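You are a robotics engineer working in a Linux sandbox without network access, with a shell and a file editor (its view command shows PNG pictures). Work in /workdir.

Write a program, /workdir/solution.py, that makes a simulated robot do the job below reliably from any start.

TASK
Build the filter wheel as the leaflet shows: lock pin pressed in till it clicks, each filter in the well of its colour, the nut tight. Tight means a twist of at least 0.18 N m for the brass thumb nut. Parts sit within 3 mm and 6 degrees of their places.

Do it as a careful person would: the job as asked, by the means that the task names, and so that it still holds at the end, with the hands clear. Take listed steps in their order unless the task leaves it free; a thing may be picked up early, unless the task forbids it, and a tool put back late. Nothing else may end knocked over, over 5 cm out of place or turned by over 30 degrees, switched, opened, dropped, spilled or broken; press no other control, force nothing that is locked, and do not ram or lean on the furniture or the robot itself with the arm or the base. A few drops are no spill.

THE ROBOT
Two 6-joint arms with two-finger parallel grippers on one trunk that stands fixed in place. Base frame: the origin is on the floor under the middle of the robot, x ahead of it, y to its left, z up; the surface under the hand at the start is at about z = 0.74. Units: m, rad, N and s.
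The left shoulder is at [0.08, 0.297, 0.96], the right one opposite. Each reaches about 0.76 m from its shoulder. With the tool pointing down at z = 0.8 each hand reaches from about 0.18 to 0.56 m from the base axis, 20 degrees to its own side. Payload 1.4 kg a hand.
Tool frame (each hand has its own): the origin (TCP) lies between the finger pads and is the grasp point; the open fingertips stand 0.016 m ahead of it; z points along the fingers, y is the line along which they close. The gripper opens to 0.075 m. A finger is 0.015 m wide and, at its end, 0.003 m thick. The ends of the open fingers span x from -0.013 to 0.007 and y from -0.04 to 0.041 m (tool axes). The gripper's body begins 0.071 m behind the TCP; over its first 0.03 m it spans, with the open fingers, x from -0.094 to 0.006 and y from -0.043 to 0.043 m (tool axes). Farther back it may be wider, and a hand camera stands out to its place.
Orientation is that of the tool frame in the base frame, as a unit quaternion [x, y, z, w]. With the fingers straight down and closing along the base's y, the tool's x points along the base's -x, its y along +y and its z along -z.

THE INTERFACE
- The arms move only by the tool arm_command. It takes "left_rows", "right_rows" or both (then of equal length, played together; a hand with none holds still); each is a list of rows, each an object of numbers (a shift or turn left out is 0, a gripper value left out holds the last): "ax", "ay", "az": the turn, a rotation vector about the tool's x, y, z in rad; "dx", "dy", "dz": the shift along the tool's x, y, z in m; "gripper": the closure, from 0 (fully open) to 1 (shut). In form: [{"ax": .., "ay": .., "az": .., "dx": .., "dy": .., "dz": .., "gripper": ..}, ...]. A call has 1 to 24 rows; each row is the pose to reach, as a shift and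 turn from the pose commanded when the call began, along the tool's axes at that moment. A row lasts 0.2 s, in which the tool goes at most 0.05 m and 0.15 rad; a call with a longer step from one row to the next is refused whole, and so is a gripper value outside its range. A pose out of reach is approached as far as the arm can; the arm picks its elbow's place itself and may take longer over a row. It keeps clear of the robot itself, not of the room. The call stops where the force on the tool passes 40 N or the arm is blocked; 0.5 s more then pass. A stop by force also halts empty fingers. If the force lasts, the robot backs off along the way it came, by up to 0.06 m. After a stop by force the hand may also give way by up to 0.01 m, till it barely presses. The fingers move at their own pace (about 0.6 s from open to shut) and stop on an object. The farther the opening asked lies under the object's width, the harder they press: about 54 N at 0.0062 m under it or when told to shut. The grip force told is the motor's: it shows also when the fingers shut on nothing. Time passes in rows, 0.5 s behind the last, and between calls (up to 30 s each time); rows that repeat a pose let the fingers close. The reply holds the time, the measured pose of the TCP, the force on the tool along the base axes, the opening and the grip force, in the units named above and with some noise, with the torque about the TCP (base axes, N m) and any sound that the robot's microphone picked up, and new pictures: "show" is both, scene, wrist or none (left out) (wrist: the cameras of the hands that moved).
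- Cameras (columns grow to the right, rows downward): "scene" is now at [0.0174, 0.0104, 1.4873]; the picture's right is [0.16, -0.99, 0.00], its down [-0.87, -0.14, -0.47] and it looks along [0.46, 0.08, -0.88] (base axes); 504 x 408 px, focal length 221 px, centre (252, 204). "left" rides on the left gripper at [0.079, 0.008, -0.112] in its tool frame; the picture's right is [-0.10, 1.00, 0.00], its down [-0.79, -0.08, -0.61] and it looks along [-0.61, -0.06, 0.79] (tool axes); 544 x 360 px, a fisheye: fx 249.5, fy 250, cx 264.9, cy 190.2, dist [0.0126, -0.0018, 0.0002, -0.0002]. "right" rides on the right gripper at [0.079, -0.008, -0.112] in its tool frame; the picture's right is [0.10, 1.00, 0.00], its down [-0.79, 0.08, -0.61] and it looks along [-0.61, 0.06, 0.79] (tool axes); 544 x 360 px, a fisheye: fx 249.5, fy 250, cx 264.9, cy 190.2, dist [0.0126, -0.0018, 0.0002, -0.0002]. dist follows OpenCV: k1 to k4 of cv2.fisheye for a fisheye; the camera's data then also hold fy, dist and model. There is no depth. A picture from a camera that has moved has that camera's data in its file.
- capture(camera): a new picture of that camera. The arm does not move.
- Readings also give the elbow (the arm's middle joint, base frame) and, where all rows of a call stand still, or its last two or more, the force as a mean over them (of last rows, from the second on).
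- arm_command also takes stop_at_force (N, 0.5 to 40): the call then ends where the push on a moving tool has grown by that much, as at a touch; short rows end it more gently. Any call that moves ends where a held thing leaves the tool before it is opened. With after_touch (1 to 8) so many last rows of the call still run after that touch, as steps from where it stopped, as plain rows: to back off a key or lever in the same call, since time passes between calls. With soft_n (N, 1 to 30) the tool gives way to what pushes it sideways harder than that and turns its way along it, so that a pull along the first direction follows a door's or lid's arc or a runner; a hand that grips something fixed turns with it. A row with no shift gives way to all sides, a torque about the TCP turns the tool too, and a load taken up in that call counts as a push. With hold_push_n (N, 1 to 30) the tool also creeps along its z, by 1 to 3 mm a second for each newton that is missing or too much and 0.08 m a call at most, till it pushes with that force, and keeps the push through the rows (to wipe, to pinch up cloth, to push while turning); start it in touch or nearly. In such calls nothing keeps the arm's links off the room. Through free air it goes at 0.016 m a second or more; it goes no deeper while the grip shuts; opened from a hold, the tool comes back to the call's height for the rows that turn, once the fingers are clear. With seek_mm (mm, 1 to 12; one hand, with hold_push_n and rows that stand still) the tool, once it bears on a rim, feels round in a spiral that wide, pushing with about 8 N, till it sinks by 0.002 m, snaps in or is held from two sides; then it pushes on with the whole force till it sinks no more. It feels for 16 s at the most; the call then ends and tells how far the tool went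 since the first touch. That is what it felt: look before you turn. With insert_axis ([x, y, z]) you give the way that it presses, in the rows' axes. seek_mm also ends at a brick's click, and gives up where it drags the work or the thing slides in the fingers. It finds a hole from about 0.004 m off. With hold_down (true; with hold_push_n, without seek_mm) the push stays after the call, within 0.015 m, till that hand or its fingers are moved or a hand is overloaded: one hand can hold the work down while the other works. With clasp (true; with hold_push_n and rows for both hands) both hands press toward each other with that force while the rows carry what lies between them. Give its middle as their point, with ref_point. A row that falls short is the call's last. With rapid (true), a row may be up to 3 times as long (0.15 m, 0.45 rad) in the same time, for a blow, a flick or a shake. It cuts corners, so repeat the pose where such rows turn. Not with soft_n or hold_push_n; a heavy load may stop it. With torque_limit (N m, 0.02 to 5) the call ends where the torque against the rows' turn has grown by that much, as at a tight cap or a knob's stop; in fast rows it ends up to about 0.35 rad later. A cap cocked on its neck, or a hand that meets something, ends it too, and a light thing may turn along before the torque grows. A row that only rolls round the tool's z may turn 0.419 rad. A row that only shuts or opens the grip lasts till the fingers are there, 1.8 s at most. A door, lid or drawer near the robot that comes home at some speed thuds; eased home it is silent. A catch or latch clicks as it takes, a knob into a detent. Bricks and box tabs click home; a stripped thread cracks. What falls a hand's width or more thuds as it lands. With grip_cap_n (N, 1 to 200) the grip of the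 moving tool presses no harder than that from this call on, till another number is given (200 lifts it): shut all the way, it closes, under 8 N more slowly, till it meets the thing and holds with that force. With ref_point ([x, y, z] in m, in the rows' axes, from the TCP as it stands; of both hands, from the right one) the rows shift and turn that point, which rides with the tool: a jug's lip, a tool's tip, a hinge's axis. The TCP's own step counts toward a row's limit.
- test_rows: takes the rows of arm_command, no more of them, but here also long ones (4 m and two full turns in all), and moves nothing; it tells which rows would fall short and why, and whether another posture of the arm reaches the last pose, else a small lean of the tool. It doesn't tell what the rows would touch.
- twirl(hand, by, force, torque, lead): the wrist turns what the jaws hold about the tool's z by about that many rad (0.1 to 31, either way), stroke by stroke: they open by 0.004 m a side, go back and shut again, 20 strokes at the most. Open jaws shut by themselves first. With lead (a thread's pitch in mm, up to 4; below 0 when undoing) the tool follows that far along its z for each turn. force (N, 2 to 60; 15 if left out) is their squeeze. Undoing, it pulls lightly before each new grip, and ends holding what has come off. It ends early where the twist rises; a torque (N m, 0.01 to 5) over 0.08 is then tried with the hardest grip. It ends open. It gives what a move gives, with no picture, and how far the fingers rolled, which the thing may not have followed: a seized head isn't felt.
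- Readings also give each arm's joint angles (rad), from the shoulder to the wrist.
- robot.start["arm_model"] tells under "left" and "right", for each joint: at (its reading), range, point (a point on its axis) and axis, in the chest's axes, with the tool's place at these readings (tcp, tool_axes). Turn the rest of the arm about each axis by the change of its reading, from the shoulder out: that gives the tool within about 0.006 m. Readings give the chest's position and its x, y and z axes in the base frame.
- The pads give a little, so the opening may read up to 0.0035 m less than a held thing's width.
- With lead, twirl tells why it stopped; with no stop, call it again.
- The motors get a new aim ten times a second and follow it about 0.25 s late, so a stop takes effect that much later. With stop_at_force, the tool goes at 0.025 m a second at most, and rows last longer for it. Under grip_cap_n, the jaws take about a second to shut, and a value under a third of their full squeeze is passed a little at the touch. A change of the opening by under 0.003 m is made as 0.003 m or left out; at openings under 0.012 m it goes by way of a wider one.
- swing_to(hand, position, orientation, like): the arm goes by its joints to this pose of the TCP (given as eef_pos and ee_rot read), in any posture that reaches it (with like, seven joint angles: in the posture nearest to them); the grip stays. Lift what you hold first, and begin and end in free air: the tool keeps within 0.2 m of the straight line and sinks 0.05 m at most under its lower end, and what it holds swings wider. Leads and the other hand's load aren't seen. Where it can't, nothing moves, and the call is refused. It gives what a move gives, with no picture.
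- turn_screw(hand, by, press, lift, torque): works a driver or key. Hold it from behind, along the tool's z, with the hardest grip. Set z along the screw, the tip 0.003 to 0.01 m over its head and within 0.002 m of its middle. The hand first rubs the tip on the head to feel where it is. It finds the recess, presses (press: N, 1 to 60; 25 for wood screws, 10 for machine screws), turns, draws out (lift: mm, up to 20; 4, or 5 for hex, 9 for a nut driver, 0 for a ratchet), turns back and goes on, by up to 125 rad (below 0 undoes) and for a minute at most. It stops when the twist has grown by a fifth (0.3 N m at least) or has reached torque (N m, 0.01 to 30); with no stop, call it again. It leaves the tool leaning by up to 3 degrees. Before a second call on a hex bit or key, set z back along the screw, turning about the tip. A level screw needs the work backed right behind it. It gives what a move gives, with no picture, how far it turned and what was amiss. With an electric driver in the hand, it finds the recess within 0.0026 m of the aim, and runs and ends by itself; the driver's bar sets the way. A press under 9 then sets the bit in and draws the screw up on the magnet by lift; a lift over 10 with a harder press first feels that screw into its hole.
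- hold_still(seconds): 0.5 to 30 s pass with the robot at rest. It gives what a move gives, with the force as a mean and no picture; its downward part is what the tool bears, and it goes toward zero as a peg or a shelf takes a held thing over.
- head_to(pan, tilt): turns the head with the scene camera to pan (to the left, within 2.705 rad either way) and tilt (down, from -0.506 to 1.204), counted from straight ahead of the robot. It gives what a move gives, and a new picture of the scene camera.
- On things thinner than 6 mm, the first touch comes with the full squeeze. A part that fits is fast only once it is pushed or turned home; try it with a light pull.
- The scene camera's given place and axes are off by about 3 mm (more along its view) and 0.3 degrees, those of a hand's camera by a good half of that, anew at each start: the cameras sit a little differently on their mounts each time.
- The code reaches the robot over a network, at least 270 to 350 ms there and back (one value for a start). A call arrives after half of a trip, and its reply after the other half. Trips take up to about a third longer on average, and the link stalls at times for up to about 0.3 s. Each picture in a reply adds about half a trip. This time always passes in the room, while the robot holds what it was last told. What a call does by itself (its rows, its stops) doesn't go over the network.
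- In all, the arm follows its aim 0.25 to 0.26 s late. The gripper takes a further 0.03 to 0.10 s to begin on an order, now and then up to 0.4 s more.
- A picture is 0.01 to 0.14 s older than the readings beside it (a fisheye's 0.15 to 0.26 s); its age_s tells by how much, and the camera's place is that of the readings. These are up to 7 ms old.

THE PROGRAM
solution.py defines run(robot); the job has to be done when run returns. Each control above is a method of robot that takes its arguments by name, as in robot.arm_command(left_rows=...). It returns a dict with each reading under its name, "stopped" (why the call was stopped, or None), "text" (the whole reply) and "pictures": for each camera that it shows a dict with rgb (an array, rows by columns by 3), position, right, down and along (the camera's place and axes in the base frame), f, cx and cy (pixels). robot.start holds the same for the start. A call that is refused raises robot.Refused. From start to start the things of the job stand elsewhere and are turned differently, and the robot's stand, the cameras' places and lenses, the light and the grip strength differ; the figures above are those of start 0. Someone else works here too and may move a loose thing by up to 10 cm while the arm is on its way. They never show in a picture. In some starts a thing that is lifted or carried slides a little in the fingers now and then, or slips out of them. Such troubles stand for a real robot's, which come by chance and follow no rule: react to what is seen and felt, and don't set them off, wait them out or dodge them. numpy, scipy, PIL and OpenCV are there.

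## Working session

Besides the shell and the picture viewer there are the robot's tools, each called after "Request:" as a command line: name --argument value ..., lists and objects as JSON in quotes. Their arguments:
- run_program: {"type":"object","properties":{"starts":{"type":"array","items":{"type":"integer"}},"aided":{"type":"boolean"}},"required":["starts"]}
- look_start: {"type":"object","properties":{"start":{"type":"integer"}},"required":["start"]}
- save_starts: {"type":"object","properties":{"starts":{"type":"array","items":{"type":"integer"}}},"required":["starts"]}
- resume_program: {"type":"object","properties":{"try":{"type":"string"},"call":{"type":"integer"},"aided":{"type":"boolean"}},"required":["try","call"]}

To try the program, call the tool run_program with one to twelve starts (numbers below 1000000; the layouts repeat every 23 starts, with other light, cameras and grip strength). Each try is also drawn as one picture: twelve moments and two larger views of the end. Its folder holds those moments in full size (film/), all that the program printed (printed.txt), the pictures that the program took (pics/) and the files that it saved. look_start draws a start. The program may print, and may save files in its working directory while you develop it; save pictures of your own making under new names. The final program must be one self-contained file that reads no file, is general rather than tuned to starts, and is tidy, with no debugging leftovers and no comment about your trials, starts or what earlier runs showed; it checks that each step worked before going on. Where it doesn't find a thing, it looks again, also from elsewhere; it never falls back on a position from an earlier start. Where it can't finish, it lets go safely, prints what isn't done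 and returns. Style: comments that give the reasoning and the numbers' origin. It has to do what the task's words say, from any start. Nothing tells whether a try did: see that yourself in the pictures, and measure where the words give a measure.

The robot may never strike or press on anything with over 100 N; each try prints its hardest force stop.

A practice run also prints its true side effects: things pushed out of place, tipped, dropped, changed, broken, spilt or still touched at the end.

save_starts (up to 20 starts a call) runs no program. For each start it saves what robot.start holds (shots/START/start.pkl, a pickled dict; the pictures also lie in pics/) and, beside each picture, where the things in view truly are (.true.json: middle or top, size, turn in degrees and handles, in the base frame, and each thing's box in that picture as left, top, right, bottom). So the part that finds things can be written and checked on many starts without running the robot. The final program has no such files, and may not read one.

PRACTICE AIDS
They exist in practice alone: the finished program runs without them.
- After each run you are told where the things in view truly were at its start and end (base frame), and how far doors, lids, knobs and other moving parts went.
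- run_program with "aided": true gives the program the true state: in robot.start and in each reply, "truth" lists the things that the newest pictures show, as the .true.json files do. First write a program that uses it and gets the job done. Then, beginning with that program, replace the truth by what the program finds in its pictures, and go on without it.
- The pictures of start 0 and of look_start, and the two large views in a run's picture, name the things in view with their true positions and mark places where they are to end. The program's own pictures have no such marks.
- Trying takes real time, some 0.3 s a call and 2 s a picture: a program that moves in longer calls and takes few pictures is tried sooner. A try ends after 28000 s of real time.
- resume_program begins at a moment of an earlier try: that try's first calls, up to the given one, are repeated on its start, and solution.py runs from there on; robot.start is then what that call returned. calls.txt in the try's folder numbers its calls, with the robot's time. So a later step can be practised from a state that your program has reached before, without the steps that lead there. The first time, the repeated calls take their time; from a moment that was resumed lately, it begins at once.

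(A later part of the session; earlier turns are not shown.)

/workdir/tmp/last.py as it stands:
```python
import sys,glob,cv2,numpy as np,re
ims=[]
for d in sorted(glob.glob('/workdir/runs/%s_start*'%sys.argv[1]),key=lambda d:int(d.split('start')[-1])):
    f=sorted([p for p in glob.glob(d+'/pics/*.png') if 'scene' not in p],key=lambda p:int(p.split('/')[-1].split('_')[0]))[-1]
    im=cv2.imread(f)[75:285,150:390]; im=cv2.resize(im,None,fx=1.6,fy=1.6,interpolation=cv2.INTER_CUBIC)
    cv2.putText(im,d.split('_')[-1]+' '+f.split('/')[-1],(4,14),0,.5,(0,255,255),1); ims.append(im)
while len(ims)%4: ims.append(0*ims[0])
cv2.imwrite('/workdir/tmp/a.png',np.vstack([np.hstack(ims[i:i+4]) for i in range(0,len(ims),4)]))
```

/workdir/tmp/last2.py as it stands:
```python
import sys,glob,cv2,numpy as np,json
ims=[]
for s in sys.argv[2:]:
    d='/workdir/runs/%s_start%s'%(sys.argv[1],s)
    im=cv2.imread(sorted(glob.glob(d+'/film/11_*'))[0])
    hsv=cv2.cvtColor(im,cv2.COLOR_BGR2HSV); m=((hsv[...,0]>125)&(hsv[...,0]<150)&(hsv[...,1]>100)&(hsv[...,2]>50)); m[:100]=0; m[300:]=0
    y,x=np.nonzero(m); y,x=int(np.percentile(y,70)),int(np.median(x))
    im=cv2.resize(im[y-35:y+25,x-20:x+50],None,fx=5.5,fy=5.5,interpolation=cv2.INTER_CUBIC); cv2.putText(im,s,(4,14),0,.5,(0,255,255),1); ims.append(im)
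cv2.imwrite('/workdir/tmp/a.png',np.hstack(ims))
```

View /workdir/tmp/a.png

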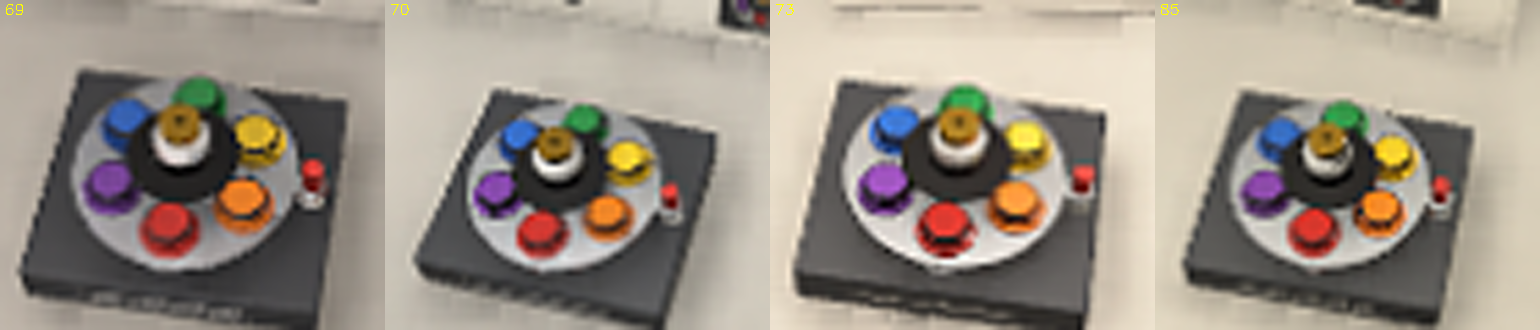

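Request:
run_program --starts '[74,75,76,77,78,79,80,81]'

```text
start 74: the program ran to its end; ended at 1971 s after 556 calls; force stops 0; side effects: none; picture: runs/049_start74/film.png
truly, at the start (base frame, m): filter viewer lamp middle [0.443, 0.115, 0.792], turned -178.0 degrees; opal diffuser middle [0.339, 0.282, 0.746], turned -82.0 degrees; brass collar middle [0.407, 0.318, 0.747], turned -17.0 degrees; filter turret middle [0.531, 0.324, 0.757], turned -3.0 degrees; red filter cell middle [0.388, -0.031, 0.748], turned -87.0 degrees; orange filter cell middle [0.587, 0.045, 0.748], turned 63.0 degrees; yellow filter cell middle [0.4, -0.092, 0.748], turned 171.0 degrees; green filter cell middle [0.372, -0.366, 0.748], turned 54.0 degrees; blue filter cell middle [0.596, -0.108, 0.748], turned 32.0 degrees; purple filter cell middle [0.449, -0.034, 0.748], turned 108.0 degrees; keeper ring middle [0.505, -0.322, 0.747], turned -157.0 degrees; thick washer middle [0.626, -0.237, 0.745], turned 112.0 degrees; brass thumb nut middle [0.44, -0.215, 0.747], turned -27.0 degrees; lock pin middle [0.364, 0.481, 0.747], turned 163.0 degrees; pin holder middle [0.375, 0.425, 0.75], turned -90.0 degrees
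truly, at the end (base frame, m): filter viewer lamp middle [0.443, 0.115, 0.792], turned -178.0 degrees; filter turret middle [0.434, 0.115, 0.809], turned -178.0 degrees; red filter cell middle [0.442, 0.168, 0.804], turned -118.0 degrees; orange filter cell middle [0.399, 0.14, 0.804], turned 13.0 degrees; yellow filter cell middle [0.401, 0.088, 0.804], turned -168.0 degrees; green filter cell middle [0.447, 0.063, 0.804], turned 103.0 degrees; blue filter cell middle [0.491, 0.091, 0.804], turned 14.0 degrees; purple filter cell middle [0.488, 0.144, 0.804], turned 128.0 degrees; keeper ring middle [0.445, 0.115, 0.819], turned -107.0 degrees; thick washer middle [0.445, 0.115, 0.832], turned 154.0 degrees; brass thumb nut middle [0.445, 0.115, 0.844], turned 5.0 degrees; lock pin middle [0.357, 0.112, 0.798], turned -135.0 degrees; pin holder middle [0.375, 0.425, 0.75], turned -90.0 degrees
Setback: the turret has slipped from the fingers
Setback: the pin does not come between the fingers
The pin has clicked, under a push of 34 N.
Setback: the blue does not come between the fingers
Setback: the blue does not come between the fingers
Setback: the blue stays on a rim
The nut is tight: the wrist reads 0.42 N m.
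The filter wheel is built.

start 75: the program ran to its end; ended at 1539 s after 477 calls; force stops 0; side effects: none; picture: runs/049_start75/film.png
truly, at the start (base frame, m): filter viewer lamp middle [0.522, 0.1, 0.792], turned -95.0 degrees; opal diffuser middle [0.379, -0.007, 0.746], turned -31.0 degrees; brass collar middle [0.495, 0.544, 0.747], turned -48.0 degrees; filter turret middle [0.595, 0.323, 0.757], turned -6.0 degrees; red filter cell middle [0.523, -0.219, 0.748], turned -164.0 degrees; orange filter cell middle [0.409, -0.19, 0.748], turned 179.0 degrees; yellow filter cell middle [0.54, -0.126, 0.748], turned 150.0 degrees; green filter cell middle [0.515, -0.071, 0.748], turned 175.0 degrees; blue filter cell middle [0.558, -0.303, 0.748], turned -69.0 degrees; purple filter cell middle [0.401, -0.247, 0.748], turned -41.0 degrees; keeper ring middle [0.37, -0.099, 0.747], turned 72.0 degrees; thick washer middle [0.665, -0.203, 0.745], turned -104.0 degrees; brass thumb nut middle [0.596, -0.148, 0.747], turned 160.0 degrees; lock pin middle [0.408, 0.324, 0.747], turned 136.0 degrees; pin holder middle [0.425, 0.425, 0.75], turned -90.0 degrees
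truly, at the end (base frame, m): filter viewer lamp middle [0.522, 0.1, 0.792], turned -95.0 degrees; filter turret middle [0.521, 0.091, 0.809], turned -94.0 degrees; red filter cell middle [0.47, 0.106, 0.804], turned -123.0 degrees; orange filter cell middle [0.493, 0.059, 0.804], turned -160.0 degrees; yellow filter cell middle [0.545, 0.055, 0.804], turned 171.0 degrees; green filter cell middle [0.574, 0.098, 0.804], turned 175.0 degrees; blue filter cell middle [0.551, 0.145, 0.804], turned -19.0 degrees; purple filter cell middle [0.499, 0.149, 0.804], turned -1.0 degrees; keeper ring middle [0.522, 0.102, 0.819], turned 102.0 degrees; thick washer middle [0.522, 0.102, 0.832], turned -74.0 degrees; brass thumb nut middle [0.522, 0.102, 0.844], turned 168.0 degrees; pin holder middle [0.425, 0.425, 0.75], turned -90.0 degrees
The pin has clicked, under a push of 29 N.
The nut is tight: the wrist reads 0.37 N m.
The filter wheel is built.

start 76: the program ran to its end; ended at 1371 s after 409 calls; force stops 0; side effects: none; picture: runs/049_start76/film.png
truly, at the start (base frame, m): filter viewer lamp middle [0.4, 0.24, 0.792], turned 179.0 degrees; opal diffuser middle [0.487, 0.377, 0.746], turned -113.0 degrees; brass collar middle [0.352, 0.368, 0.747], turned -18.0 degrees; filter turret middle [0.544, 0.54, 0.757], turned -171.0 degrees; red filter cell middle [0.432, 0.098, 0.748], turned 48.0 degrees; orange filter cell middle [0.594, 0.138, 0.748], turned 59.0 degrees; yellow filter cell middle [0.478, -0.132, 0.748], turned -26.0 degrees; green filter cell middle [0.377, -0.109, 0.748], turned 111.0 degrees; blue filter cell middle [0.496, 0.104, 0.748], turned 180.0 degrees; purple filter cell middle [0.55, 0.226, 0.748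], turned 83.0 degrees; keeper ring middle [0.385, -0.012, 0.747], turned -110.0 degrees; thick washer middle [0.48, -0.031, 0.745], turned -83.0 degrees; brass thumb nut middle [0.53, -0.186, 0.747], turned -107.0 degrees; lock pin middle [0.299, 0.403, 0.747], turned -120.0 degrees; pin holder middle [0.375, 0.525, 0.75], turned -90.0 degrees
truly, at the end (base frame, m): filter viewer lamp middle [0.4, 0.24, 0.792], turned 179.0 degrees; filter turret middle [0.392, 0.24, 0.809], turned 179.0 degrees; red filter cell middle [0.403, 0.292, 0.804], turned 78.0 degrees; orange filter cell middle [0.358, 0.267, 0.804], turned 119.0 degrees; yellow filter cell middle [0.357, 0.215, 0.804], turned 14.0 degrees; green filter cell middle [0.401, 0.188, 0.804], turned 141.0 degrees; blue filter cell middle [0.447, 0.213, 0.804], turned -70.0 degrees; purple filter cell middle [0.448, 0.265, 0.804], turned -167.0 degrees; keeper ring middle [0.402, 0.24, 0.819], turned -130.0 degrees; thick washer middle [0.402, 0.24, 0.832], turned -46.0 degrees; brass thumb nut middle [0.402, 0.24, 0.844], turned -67.0 degrees; lock pin middle [0.314, 0.242, 0.798], turned -82.0 degrees; pin holder middle [0.375, 0.525, 0.75], turned -90.0 degrees
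Setback: that is the washer, not the diffuser
The pin has clicked, under a push of 29 N.
The nut is tight: the wrist reads 0.39 N m.
The filter wheel is built.

start 77: the program ran to its end; ended at 1596 s after 467 calls; force stops 0; side effects: none; picture: runs/049_start77/film.png
truly, at the start (base frame, m): filter viewer lamp middle [0.46, 0.138, 0.792], turned -90.0 degrees; opal diffuser middle [0.341, 0.343, 0.746], turned -18.0 degrees; brass collar middle [0.47, 0.597, 0.747], turned -165.0 degrees; filter turret middle [0.535, 0.382, 0.757], turned 169.0 degrees; red filter cell middle [0.407, -0.032, 0.748], turned -29.0 degrees; orange filter cell middle [0.546, -0.15, 0.748], turned 140.0 degrees; yellow filter cell middle [0.346, -0.004, 0.748], turned 49.0 degrees; green filter cell middle [0.416, -0.29, 0.748], turned 85.0 degrees; blue filter cell middle [0.595, 0.138, 0.748], turned 5.0 degrees; purple filter cell middle [0.509, -0.089, 0.748], turned -120.0 degrees; keeper ring middle [0.392, -0.212, 0.747], turned 168.0 degrees; thick washer middle [0.617, 0.047, 0.745], turned -62.0 degrees; brass thumb nut middle [0.602, -0.012, 0.747], turned -30.0 degrees; lock pin middle [0.363, 0.427, 0.747], turned -130.0 degrees; pin holder middle [0.365, 0.467, 0.75], turned -61.0 degrees
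truly, at the end (base frame, m): filter viewer lamp middle [0.46, 0.138, 0.792], turned -90.0 degrees; filter turret middle [0.46, 0.13, 0.809], turned -90.0 degrees; red filter cell middle [0.408, 0.14, 0.804], turned 101.0 degrees; orange filter cell middle [0.434, 0.095, 0.804], turned 170.0 degrees; yellow filter cell middle [0.485, 0.095, 0.804], turned -21.0 degrees; green filter cell middle [0.512, 0.141, 0.804], turned -155.0 degrees; blue filter cell middle [0.485, 0.185, 0.804], turned 44.0 degrees; purple filter cell middle [0.433, 0.185, 0.804], turned -110.0 degrees; keeper ring middle [0.46, 0.14, 0.819], turned -151.0 degrees; thick washer middle [0.46, 0.139, 0.832], turned -35.0 degrees; brass thumb nut middle [0.46, 0.14, 0.844], turned -20.0 degrees; pin holder middle [0.365, 0.467, 0.75], turned -61.0 degrees
Setback: that is the washer, not the diffuser
Setback: the diffuser is not where it was
Setback: the turret has slipped from the fingers
The pin has clicked, under a push of 19 N.
The nut is tight: the wrist reads 0.43 N m.
The filter wheel is built.

start 78: the program ran to its end; ended at 1507 s after 439 calls; force stops 0; side effects: none; picture: runs/049_start78/film.png
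truly, at the start (base frame, m): filter viewer lamp middle [0.417, 0.133, 0.792], turned 153.0 degrees; opal diffuser middle [0.296, 0.386, 0.746], turned 54.0 degrees; brass collar middle [0.402, 0.557, 0.747], turned -92.0 degrees; filter turret middle [0.49, 0.398, 0.757], turned 8.0 degrees; red filter cell middle [0.383, -0.209, 0.748], turned -104.0 degrees; orange filter cell middle [0.399, -0.303, 0.748], turned 140.0 degrees; yellow filter cell middle [0.41, -0.081, 0.748], turned 1.0 degrees; green filter cell middle [0.325, -0.332, 0.748], turned 49.0 degrees; blue filter cell middle [0.534, -0.172, 0.748], turned -180.0 degrees; purple filter cell middle [0.542, -0.092, 0.748], turned 65.0 degrees; keeper ring middle [0.325, -0.05, 0.747], turned -90.0 degrees; thick washer middle [0.474, -0.131, 0.745], turned 90.0 degrees; brass thumb nut middle [0.483, -0.047, 0.747], turned 74.0 degrees; lock pin middle [0.297, 0.584, 0.747], turned -158.0 degrees; pin holder middle [0.325, 0.475, 0.75], turned -90.0 degrees
truly, at the end (base frame, m): filter viewer lamp middle [0.417, 0.133, 0.792], turned 153.0 degrees; filter turret middle [0.409, 0.137, 0.809], turned 153.0 degrees; red filter cell middle [0.442, 0.179, 0.804], turned -64.0 degrees; orange filter cell middle [0.39, 0.176, 0.804], turned 141.0 degrees; yellow filter cell middle [0.366, 0.13, 0.804], turned 21.0 degrees; green filter cell middle [0.395, 0.086, 0.804], turned 110.0 degrees; blue filter cell middle [0.447, 0.089, 0.804], turned -151.0 degrees; purple filter cell middle [0.471, 0.135, 0.804], turned 85.0 degrees; keeper ring middle [0.418, 0.132, 0.819], turned -59.0 degrees; thick washer middle [0.419, 0.132, 0.832], turned 120.0 degrees; brass thumb nut middle [0.419, 0.132, 0.844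], turned 73.0 degrees; lock pin middle [0.341, 0.173, 0.798], turned 102.0 degrees; pin holder middle [0.325, 0.475, 0.75], turned -90.0 degrees
Setback: that is the washer, not the diffuser
The pin has clicked, under a push of 29 N.
Setback: the blue is not where it was
The nut is tight: the wrist reads 0.48 N m.
The filter wheel is built.

start 79: the program ran to its end; ended at 1699 s after 496 calls; force stops 0; side effects: none; picture: runs/049_start79/film.png
truly, at the start (base frame, m): filter viewer lamp middle [0.522, 0.041, 0.792], turned -91.0 degrees; opal diffuser middle [0.378, 0.137, 0.746], turned 154.0 degrees; brass collar middle [0.38, 0.269, 0.747], turned 44.0 degrees; filter turret middle [0.581, 0.297, 0.757], turned 166.0 degrees; red filter cell middle [0.612, -0.343, 0.748], turned -131.0 degrees; orange filter cell middle [0.456, -0.202, 0.748], turned -120.0 degrees; yellow filter cell middle [0.524, -0.331, 0.748], turned 110.0 degrees; green filter cell middle [0.512, -0.12, 0.748], turned 19.0 degrees; blue filter cell middle [0.637, -0.192, 0.748], turned -4.0 degrees; purple filter cell middle [0.394, -0.087, 0.748], turned -33.0 degrees; keeper ring middle [0.703, -0.307, 0.747], turned -160.0 degrees; thick washer middle [0.543, -0.196, 0.745], turned -38.0 degrees; brass thumb nut middle [0.453, -0.147, 0.747], turned 70.0 degrees; lock pin middle [0.553, 0.426, 0.747], turned -55.0 degrees; pin holder middle [0.425, 0.375, 0.75], turned -90.0 degrees
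truly, at the end (base frame, m): filter viewer lamp middle [0.522, 0.041, 0.792], turned -91.0 degrees; filter turret middle [0.522, 0.033, 0.809], turned -91.0 degrees; red filter cell middle [0.47, 0.044, 0.804], turned -80.0 degrees; orange filter cell middle [0.495, -0.002, 0.804], turned -99.0 degrees; yellow filter cell middle [0.547, -0.002, 0.804], turned 140.0 degrees; green filter cell middle [0.574, 0.042, 0.804], turned 20.0 degrees; blue filter cell middle [0.549, 0.087, 0.804], turned 26.0 degrees; purple filter cell middle [0.497, 0.088, 0.804], turned -13.0 degrees; keeper ring middle [0.522, 0.042, 0.819], turned -121.0 degrees; thick washer middle [0.522, 0.043, 0.832], turned -7.0 degrees; brass thumb nut middle [0.522, 0.043, 0.844], turned 83.0 degrees; lock pin middle [0.52, -0.045, 0.798], turned 139.0 degrees; pin holder middle [0.425, 0.375, 0.75], turned -90.0 degrees
Setback: the diffuser stays on a rim
The pin has clicked, under a push of 19 N.
Setback: the red is not where it was
The nut is tight: the wrist reads 0.40 N m.
The filter wheel is built.

start 80: the program ran to its end; ended at 1618 s after 476 calls; force stops 0; side effects: none; picture: runs/049_start80/film.png
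truly, at the start (base frame, m): filter viewer lamp middle [0.523, -0.009, 0.792], turned 109.0 degrees; opal diffuser middle [0.358, 0.245, 0.746], turned -78.0 degrees; brass collar middle [0.337, 0.059, 0.747], turned 37.0 degrees; filter turret middle [0.509, 0.239, 0.757], turned 25.0 degrees; red filter cell middle [0.551, -0.25, 0.748], turned -138.0 degrees; orange filter cell middle [0.48, -0.227, 0.748], turned 149.0 degrees; yellow filter cell middle [0.348, -0.389, 0.748], turned -10.0 degrees; green filter cell middle [0.424, -0.334, 0.748], turned 126.0 degrees; blue filter cell middle [0.35, -0.314, 0.748], turned 88.0 degrees; purple filter cell middle [0.553, -0.313, 0.748], turned -18.0 degrees; keeper ring middle [0.346, -0.235, 0.747], turned -79.0 degrees; thick washer middle [0.391, -0.447, 0.745], turned -162.0 degrees; brass thumb nut middle [0.622, -0.297, 0.747], turned -15.0 degrees; lock pin middle [0.313, 0.303, 0.747], turned 43.0 degrees; pin holder middle [0.375, 0.325, 0.75], turned -90.0 degrees
truly, at the end (base frame, m): filter viewer lamp middle [0.523, -0.009, 0.792], turned 109.0 degrees; filter turret middle [0.52, -0.001, 0.809], turned 109.0 degrees; orange filter cell middle [0.534, 0.041, 0.804], turned -171.0 degrees; yellow filter cell middle [0.484, 0.024, 0.804], turned 49.0 degrees; green filter cell middle [0.474, -0.028, 0.804], turned 57.0 degrees; blue filter cell middle [0.514, -0.062, 0.804], turned 7.0 degrees; purple filter cell middle [0.563, -0.045, 0.804], turned 12.0 degrees; keeper ring middle [0.524, -0.011, 0.819], turned 11.0 degrees; brass thumb nut middle [0.524, -0.011, 0.844], turned 5.0 degrees; lock pin middle [0.495, 0.073, 0.798], turned 68.0 degrees; pin holder middle [0.375, 0.325, 0.75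], turned -90.0 degrees
Setback: the pin is not where it was
The pin has clicked, under a push of 19 N.
The nut is tight: the wrist reads 0.39 N m.
The filter wheel is built.

start 81: the program ran to its end; ended at 1609 s after 499 calls; force stops 0; side effects: none; picture: runs/049_start81/film.png
truly, at the start (base frame, m): filter viewer lamp middle [0.539, 0.179, 0.792], turned -7.0 degrees; opal diffuser middle [0.39, 0.371, 0.746], turned 72.0 degrees; brass collar middle [0.463, 0.566, 0.747], turned -101.0 degrees; filter turret middle [0.68, 0.464, 0.757], turned -11.0 degrees; red filter cell middle [0.478, -0.189, 0.748], turned 57.0 degrees; orange filter cell middle [0.625, -0.116, 0.748], turned 157.0 degrees; yellow filter cell middle [0.482, -0.3, 0.748], turned 25.0 degrees; green filter cell middle [0.419, -0.1, 0.748], turned 37.0 degrees; blue filter cell middle [0.557, -0.022, 0.748], turned 43.0 degrees; purple filter cell middle [0.674, -0.293, 0.748], turned 39.0 degrees; keeper ring middle [0.436, 0.006, 0.747], turned 103.0 degrees; thick washer middle [0.421, -0.173, 0.745], turned -4.0 degrees; brass thumb nut middle [0.539, -0.188, 0.747], turned -78.0 degrees; lock pin middle [0.39, 0.234, 0.747], turned 66.0 degrees; pin holder middle [0.425, 0.475, 0.75], turned -90.0 degrees
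truly, at the end (base frame, m): filter viewer lamp middle [0.539, 0.179, 0.792], turned -7.0 degrees; filter turret middle [0.547, 0.179, 0.809], turned -7.0 degrees; red filter cell middle [0.532, 0.128, 0.804], turned 86.0 degrees; orange filter cell middle [0.579, 0.148, 0.804], turned -164.0 degrees; yellow filter cell middle [0.584, 0.2, 0.804], turned 96.0 degrees; green filter cell middle [0.543, 0.231, 0.804], turned 77.0 degrees; blue filter cell middle [0.496, 0.21, 0.804], turned 63.0 degrees; purple filter cell middle [0.49, 0.159, 0.804], turned 88.0 degrees; keeper ring middle [0.538, 0.18, 0.819], turned 134.0 degrees; thick washer middle [0.537, 0.18, 0.832], turned 35.0 degrees; brass thumb nut middle [0.537, 0.18, 0.844], turned -31.0 degrees; lock pin middle [0.625, 0.169, 0.798], turned 128.0 degrees; pin holder middle [0.425, 0.475, 0.75], turned -90.0 degrees
The pin has clicked, under a push of 19 N.
The nut is tight: the wrist reads 0.38 N m.
The filter wheel is built.
```

```bash
cd /workdir; python tmp/last.py 049 && cp tmp/a.png tmp/b.png && python tmp/last2.py 049 75 77 80 && python - <<'EOF'
import cv2,numpy as np
a,b=cv2.imread('/workdir/tmp/a.png'),cv2.imread('/workdir/tmp/b.png')
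a=np.pad(a,((0,0),(0,b.shape[1]-a.shape[1]),(0,0))); cv2.imwrite('/workdir/tmp/a.png',np.vstack([b,a]))
EOF
```

```text
(no output)
```

View /workdir/tmp/a.png

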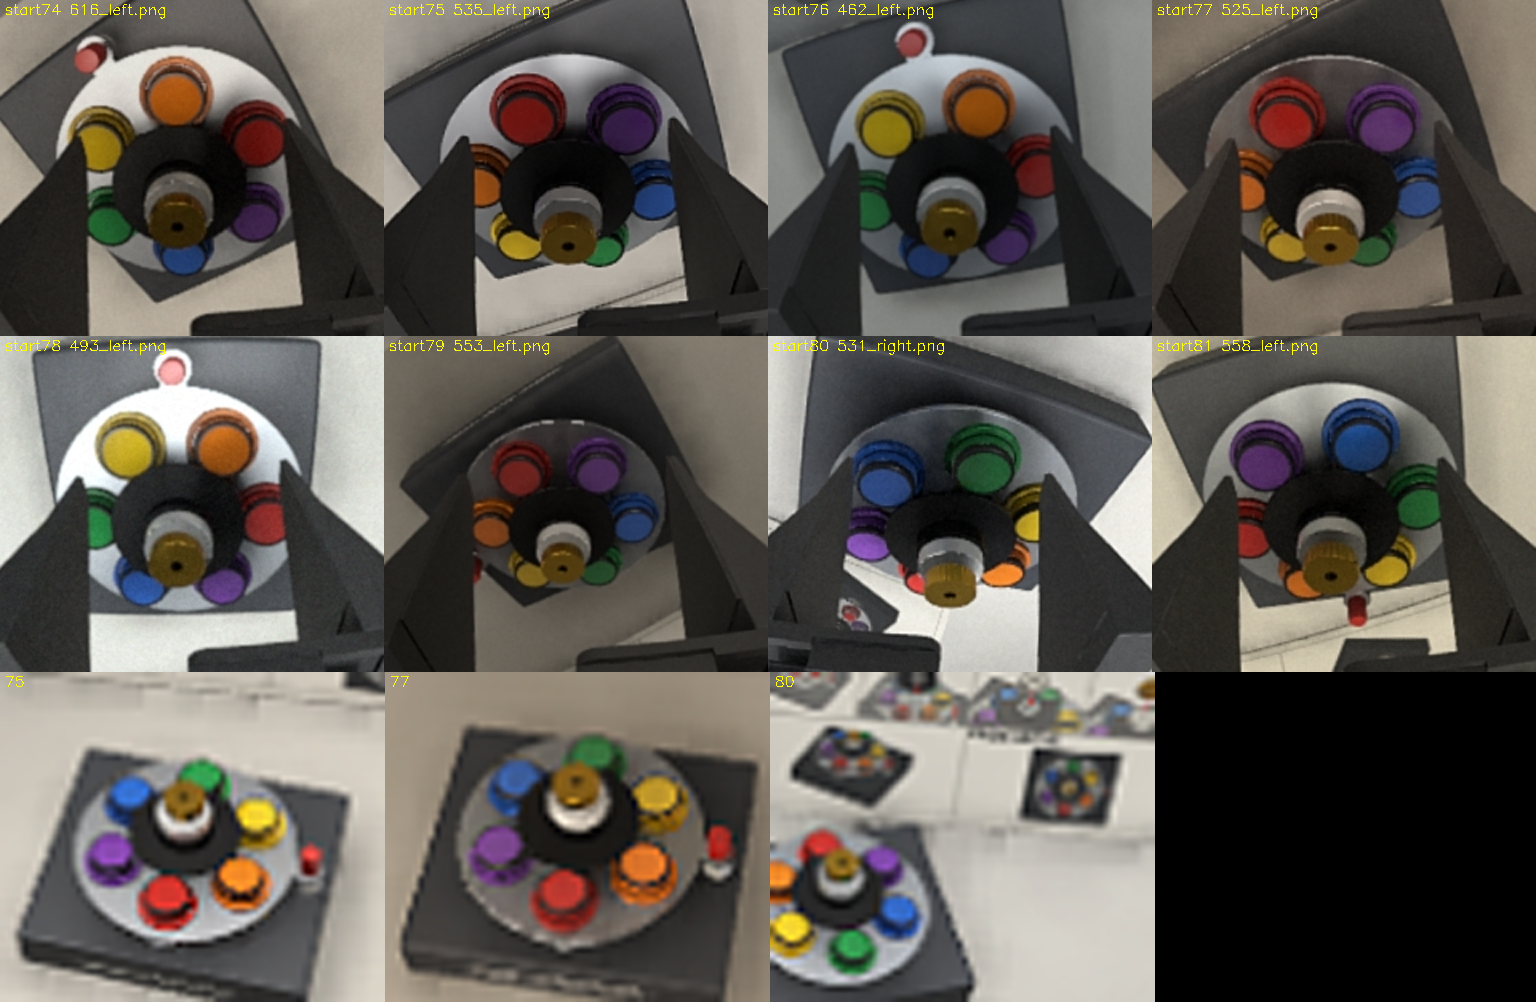

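```bash
cd /workdir && cat tmp/sheet.py; ls runs/049_start74/pics | grep png | sed -n 40,100p | tr '\n' ' '
```

```text
import sys,glob,cv2,numpy as np
# sheet.py RUN first last [step] : contact sheet of pictures numbered first..last
rows=[]
a=sys.argv[1:]
while a:
    run,lo,hi=a[:3]; a=a[3:]
    fs=sorted(glob.glob('/workdir/runs/%s/pics/*.png'%run),key=lambda p:int(p.split('/')[-1].split('_')[0]))
    fs=[f for f in fs if int(lo)<=int(f.split('/')[-1].split('_')[0])<=int(hi)]
    for f in fs:
        im=cv2.imread(f); im=im[60:300,70:430] if 'scene' in f else im[40:340,45:495]
        im=cv2.resize(im,(258,172),interpolation=cv2.INTER_AREA); cv2.putText(im,run.split('start')[1]+' '+f.split('/')[-1][:-4],(3,12),0,.42,(0,255,255),1); rows.append(im)
    while len(rows)%6: rows.append(0*rows[0])
cv2.imwrite('/workdir/tmp/a.png',np.vstack([np.hstack(rows[i:i+6]) for i in range(0,len(rows),6)]))
082_left.png 083_left.png 085_left.png 087_left.png 088_left.png 091_left.png 092_left.png 093_left.png 095_left.png 096_left.png 097_left.png 099_left.png 102_left.png 106_left.png 107_left.png 112_left.png 113_left.png 117_left.png 120_left.png 123_left.png 124_left.png 126_left.png 128_left.png 129_left.png 134_left.png 135_left.png 138_left.png 139_left.png 145_right.png 149_right.png 150_right.png 151_right.png 154_right.png 158_right.png 161_right.png 164_right.png 168_right.png 171_scene.png 173_right.png 176_right.png 177_right.png 178_right.png 181_right.png 182_right.png 186_right.png 187_right.png 191_right.png 192_right.png 195_right.png 201_left.png 202_left.png 203_left.png 206_left.png 207_left.png 209_left.png 211_left.png 212_left.png 213_left.png 214_left.png 217_left.png 221_left.png 
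```

```bash
cd /workdir && python tmp/sheet.py 049_start74 55 106 049_start77 88 128
```

```text
(no output)
```

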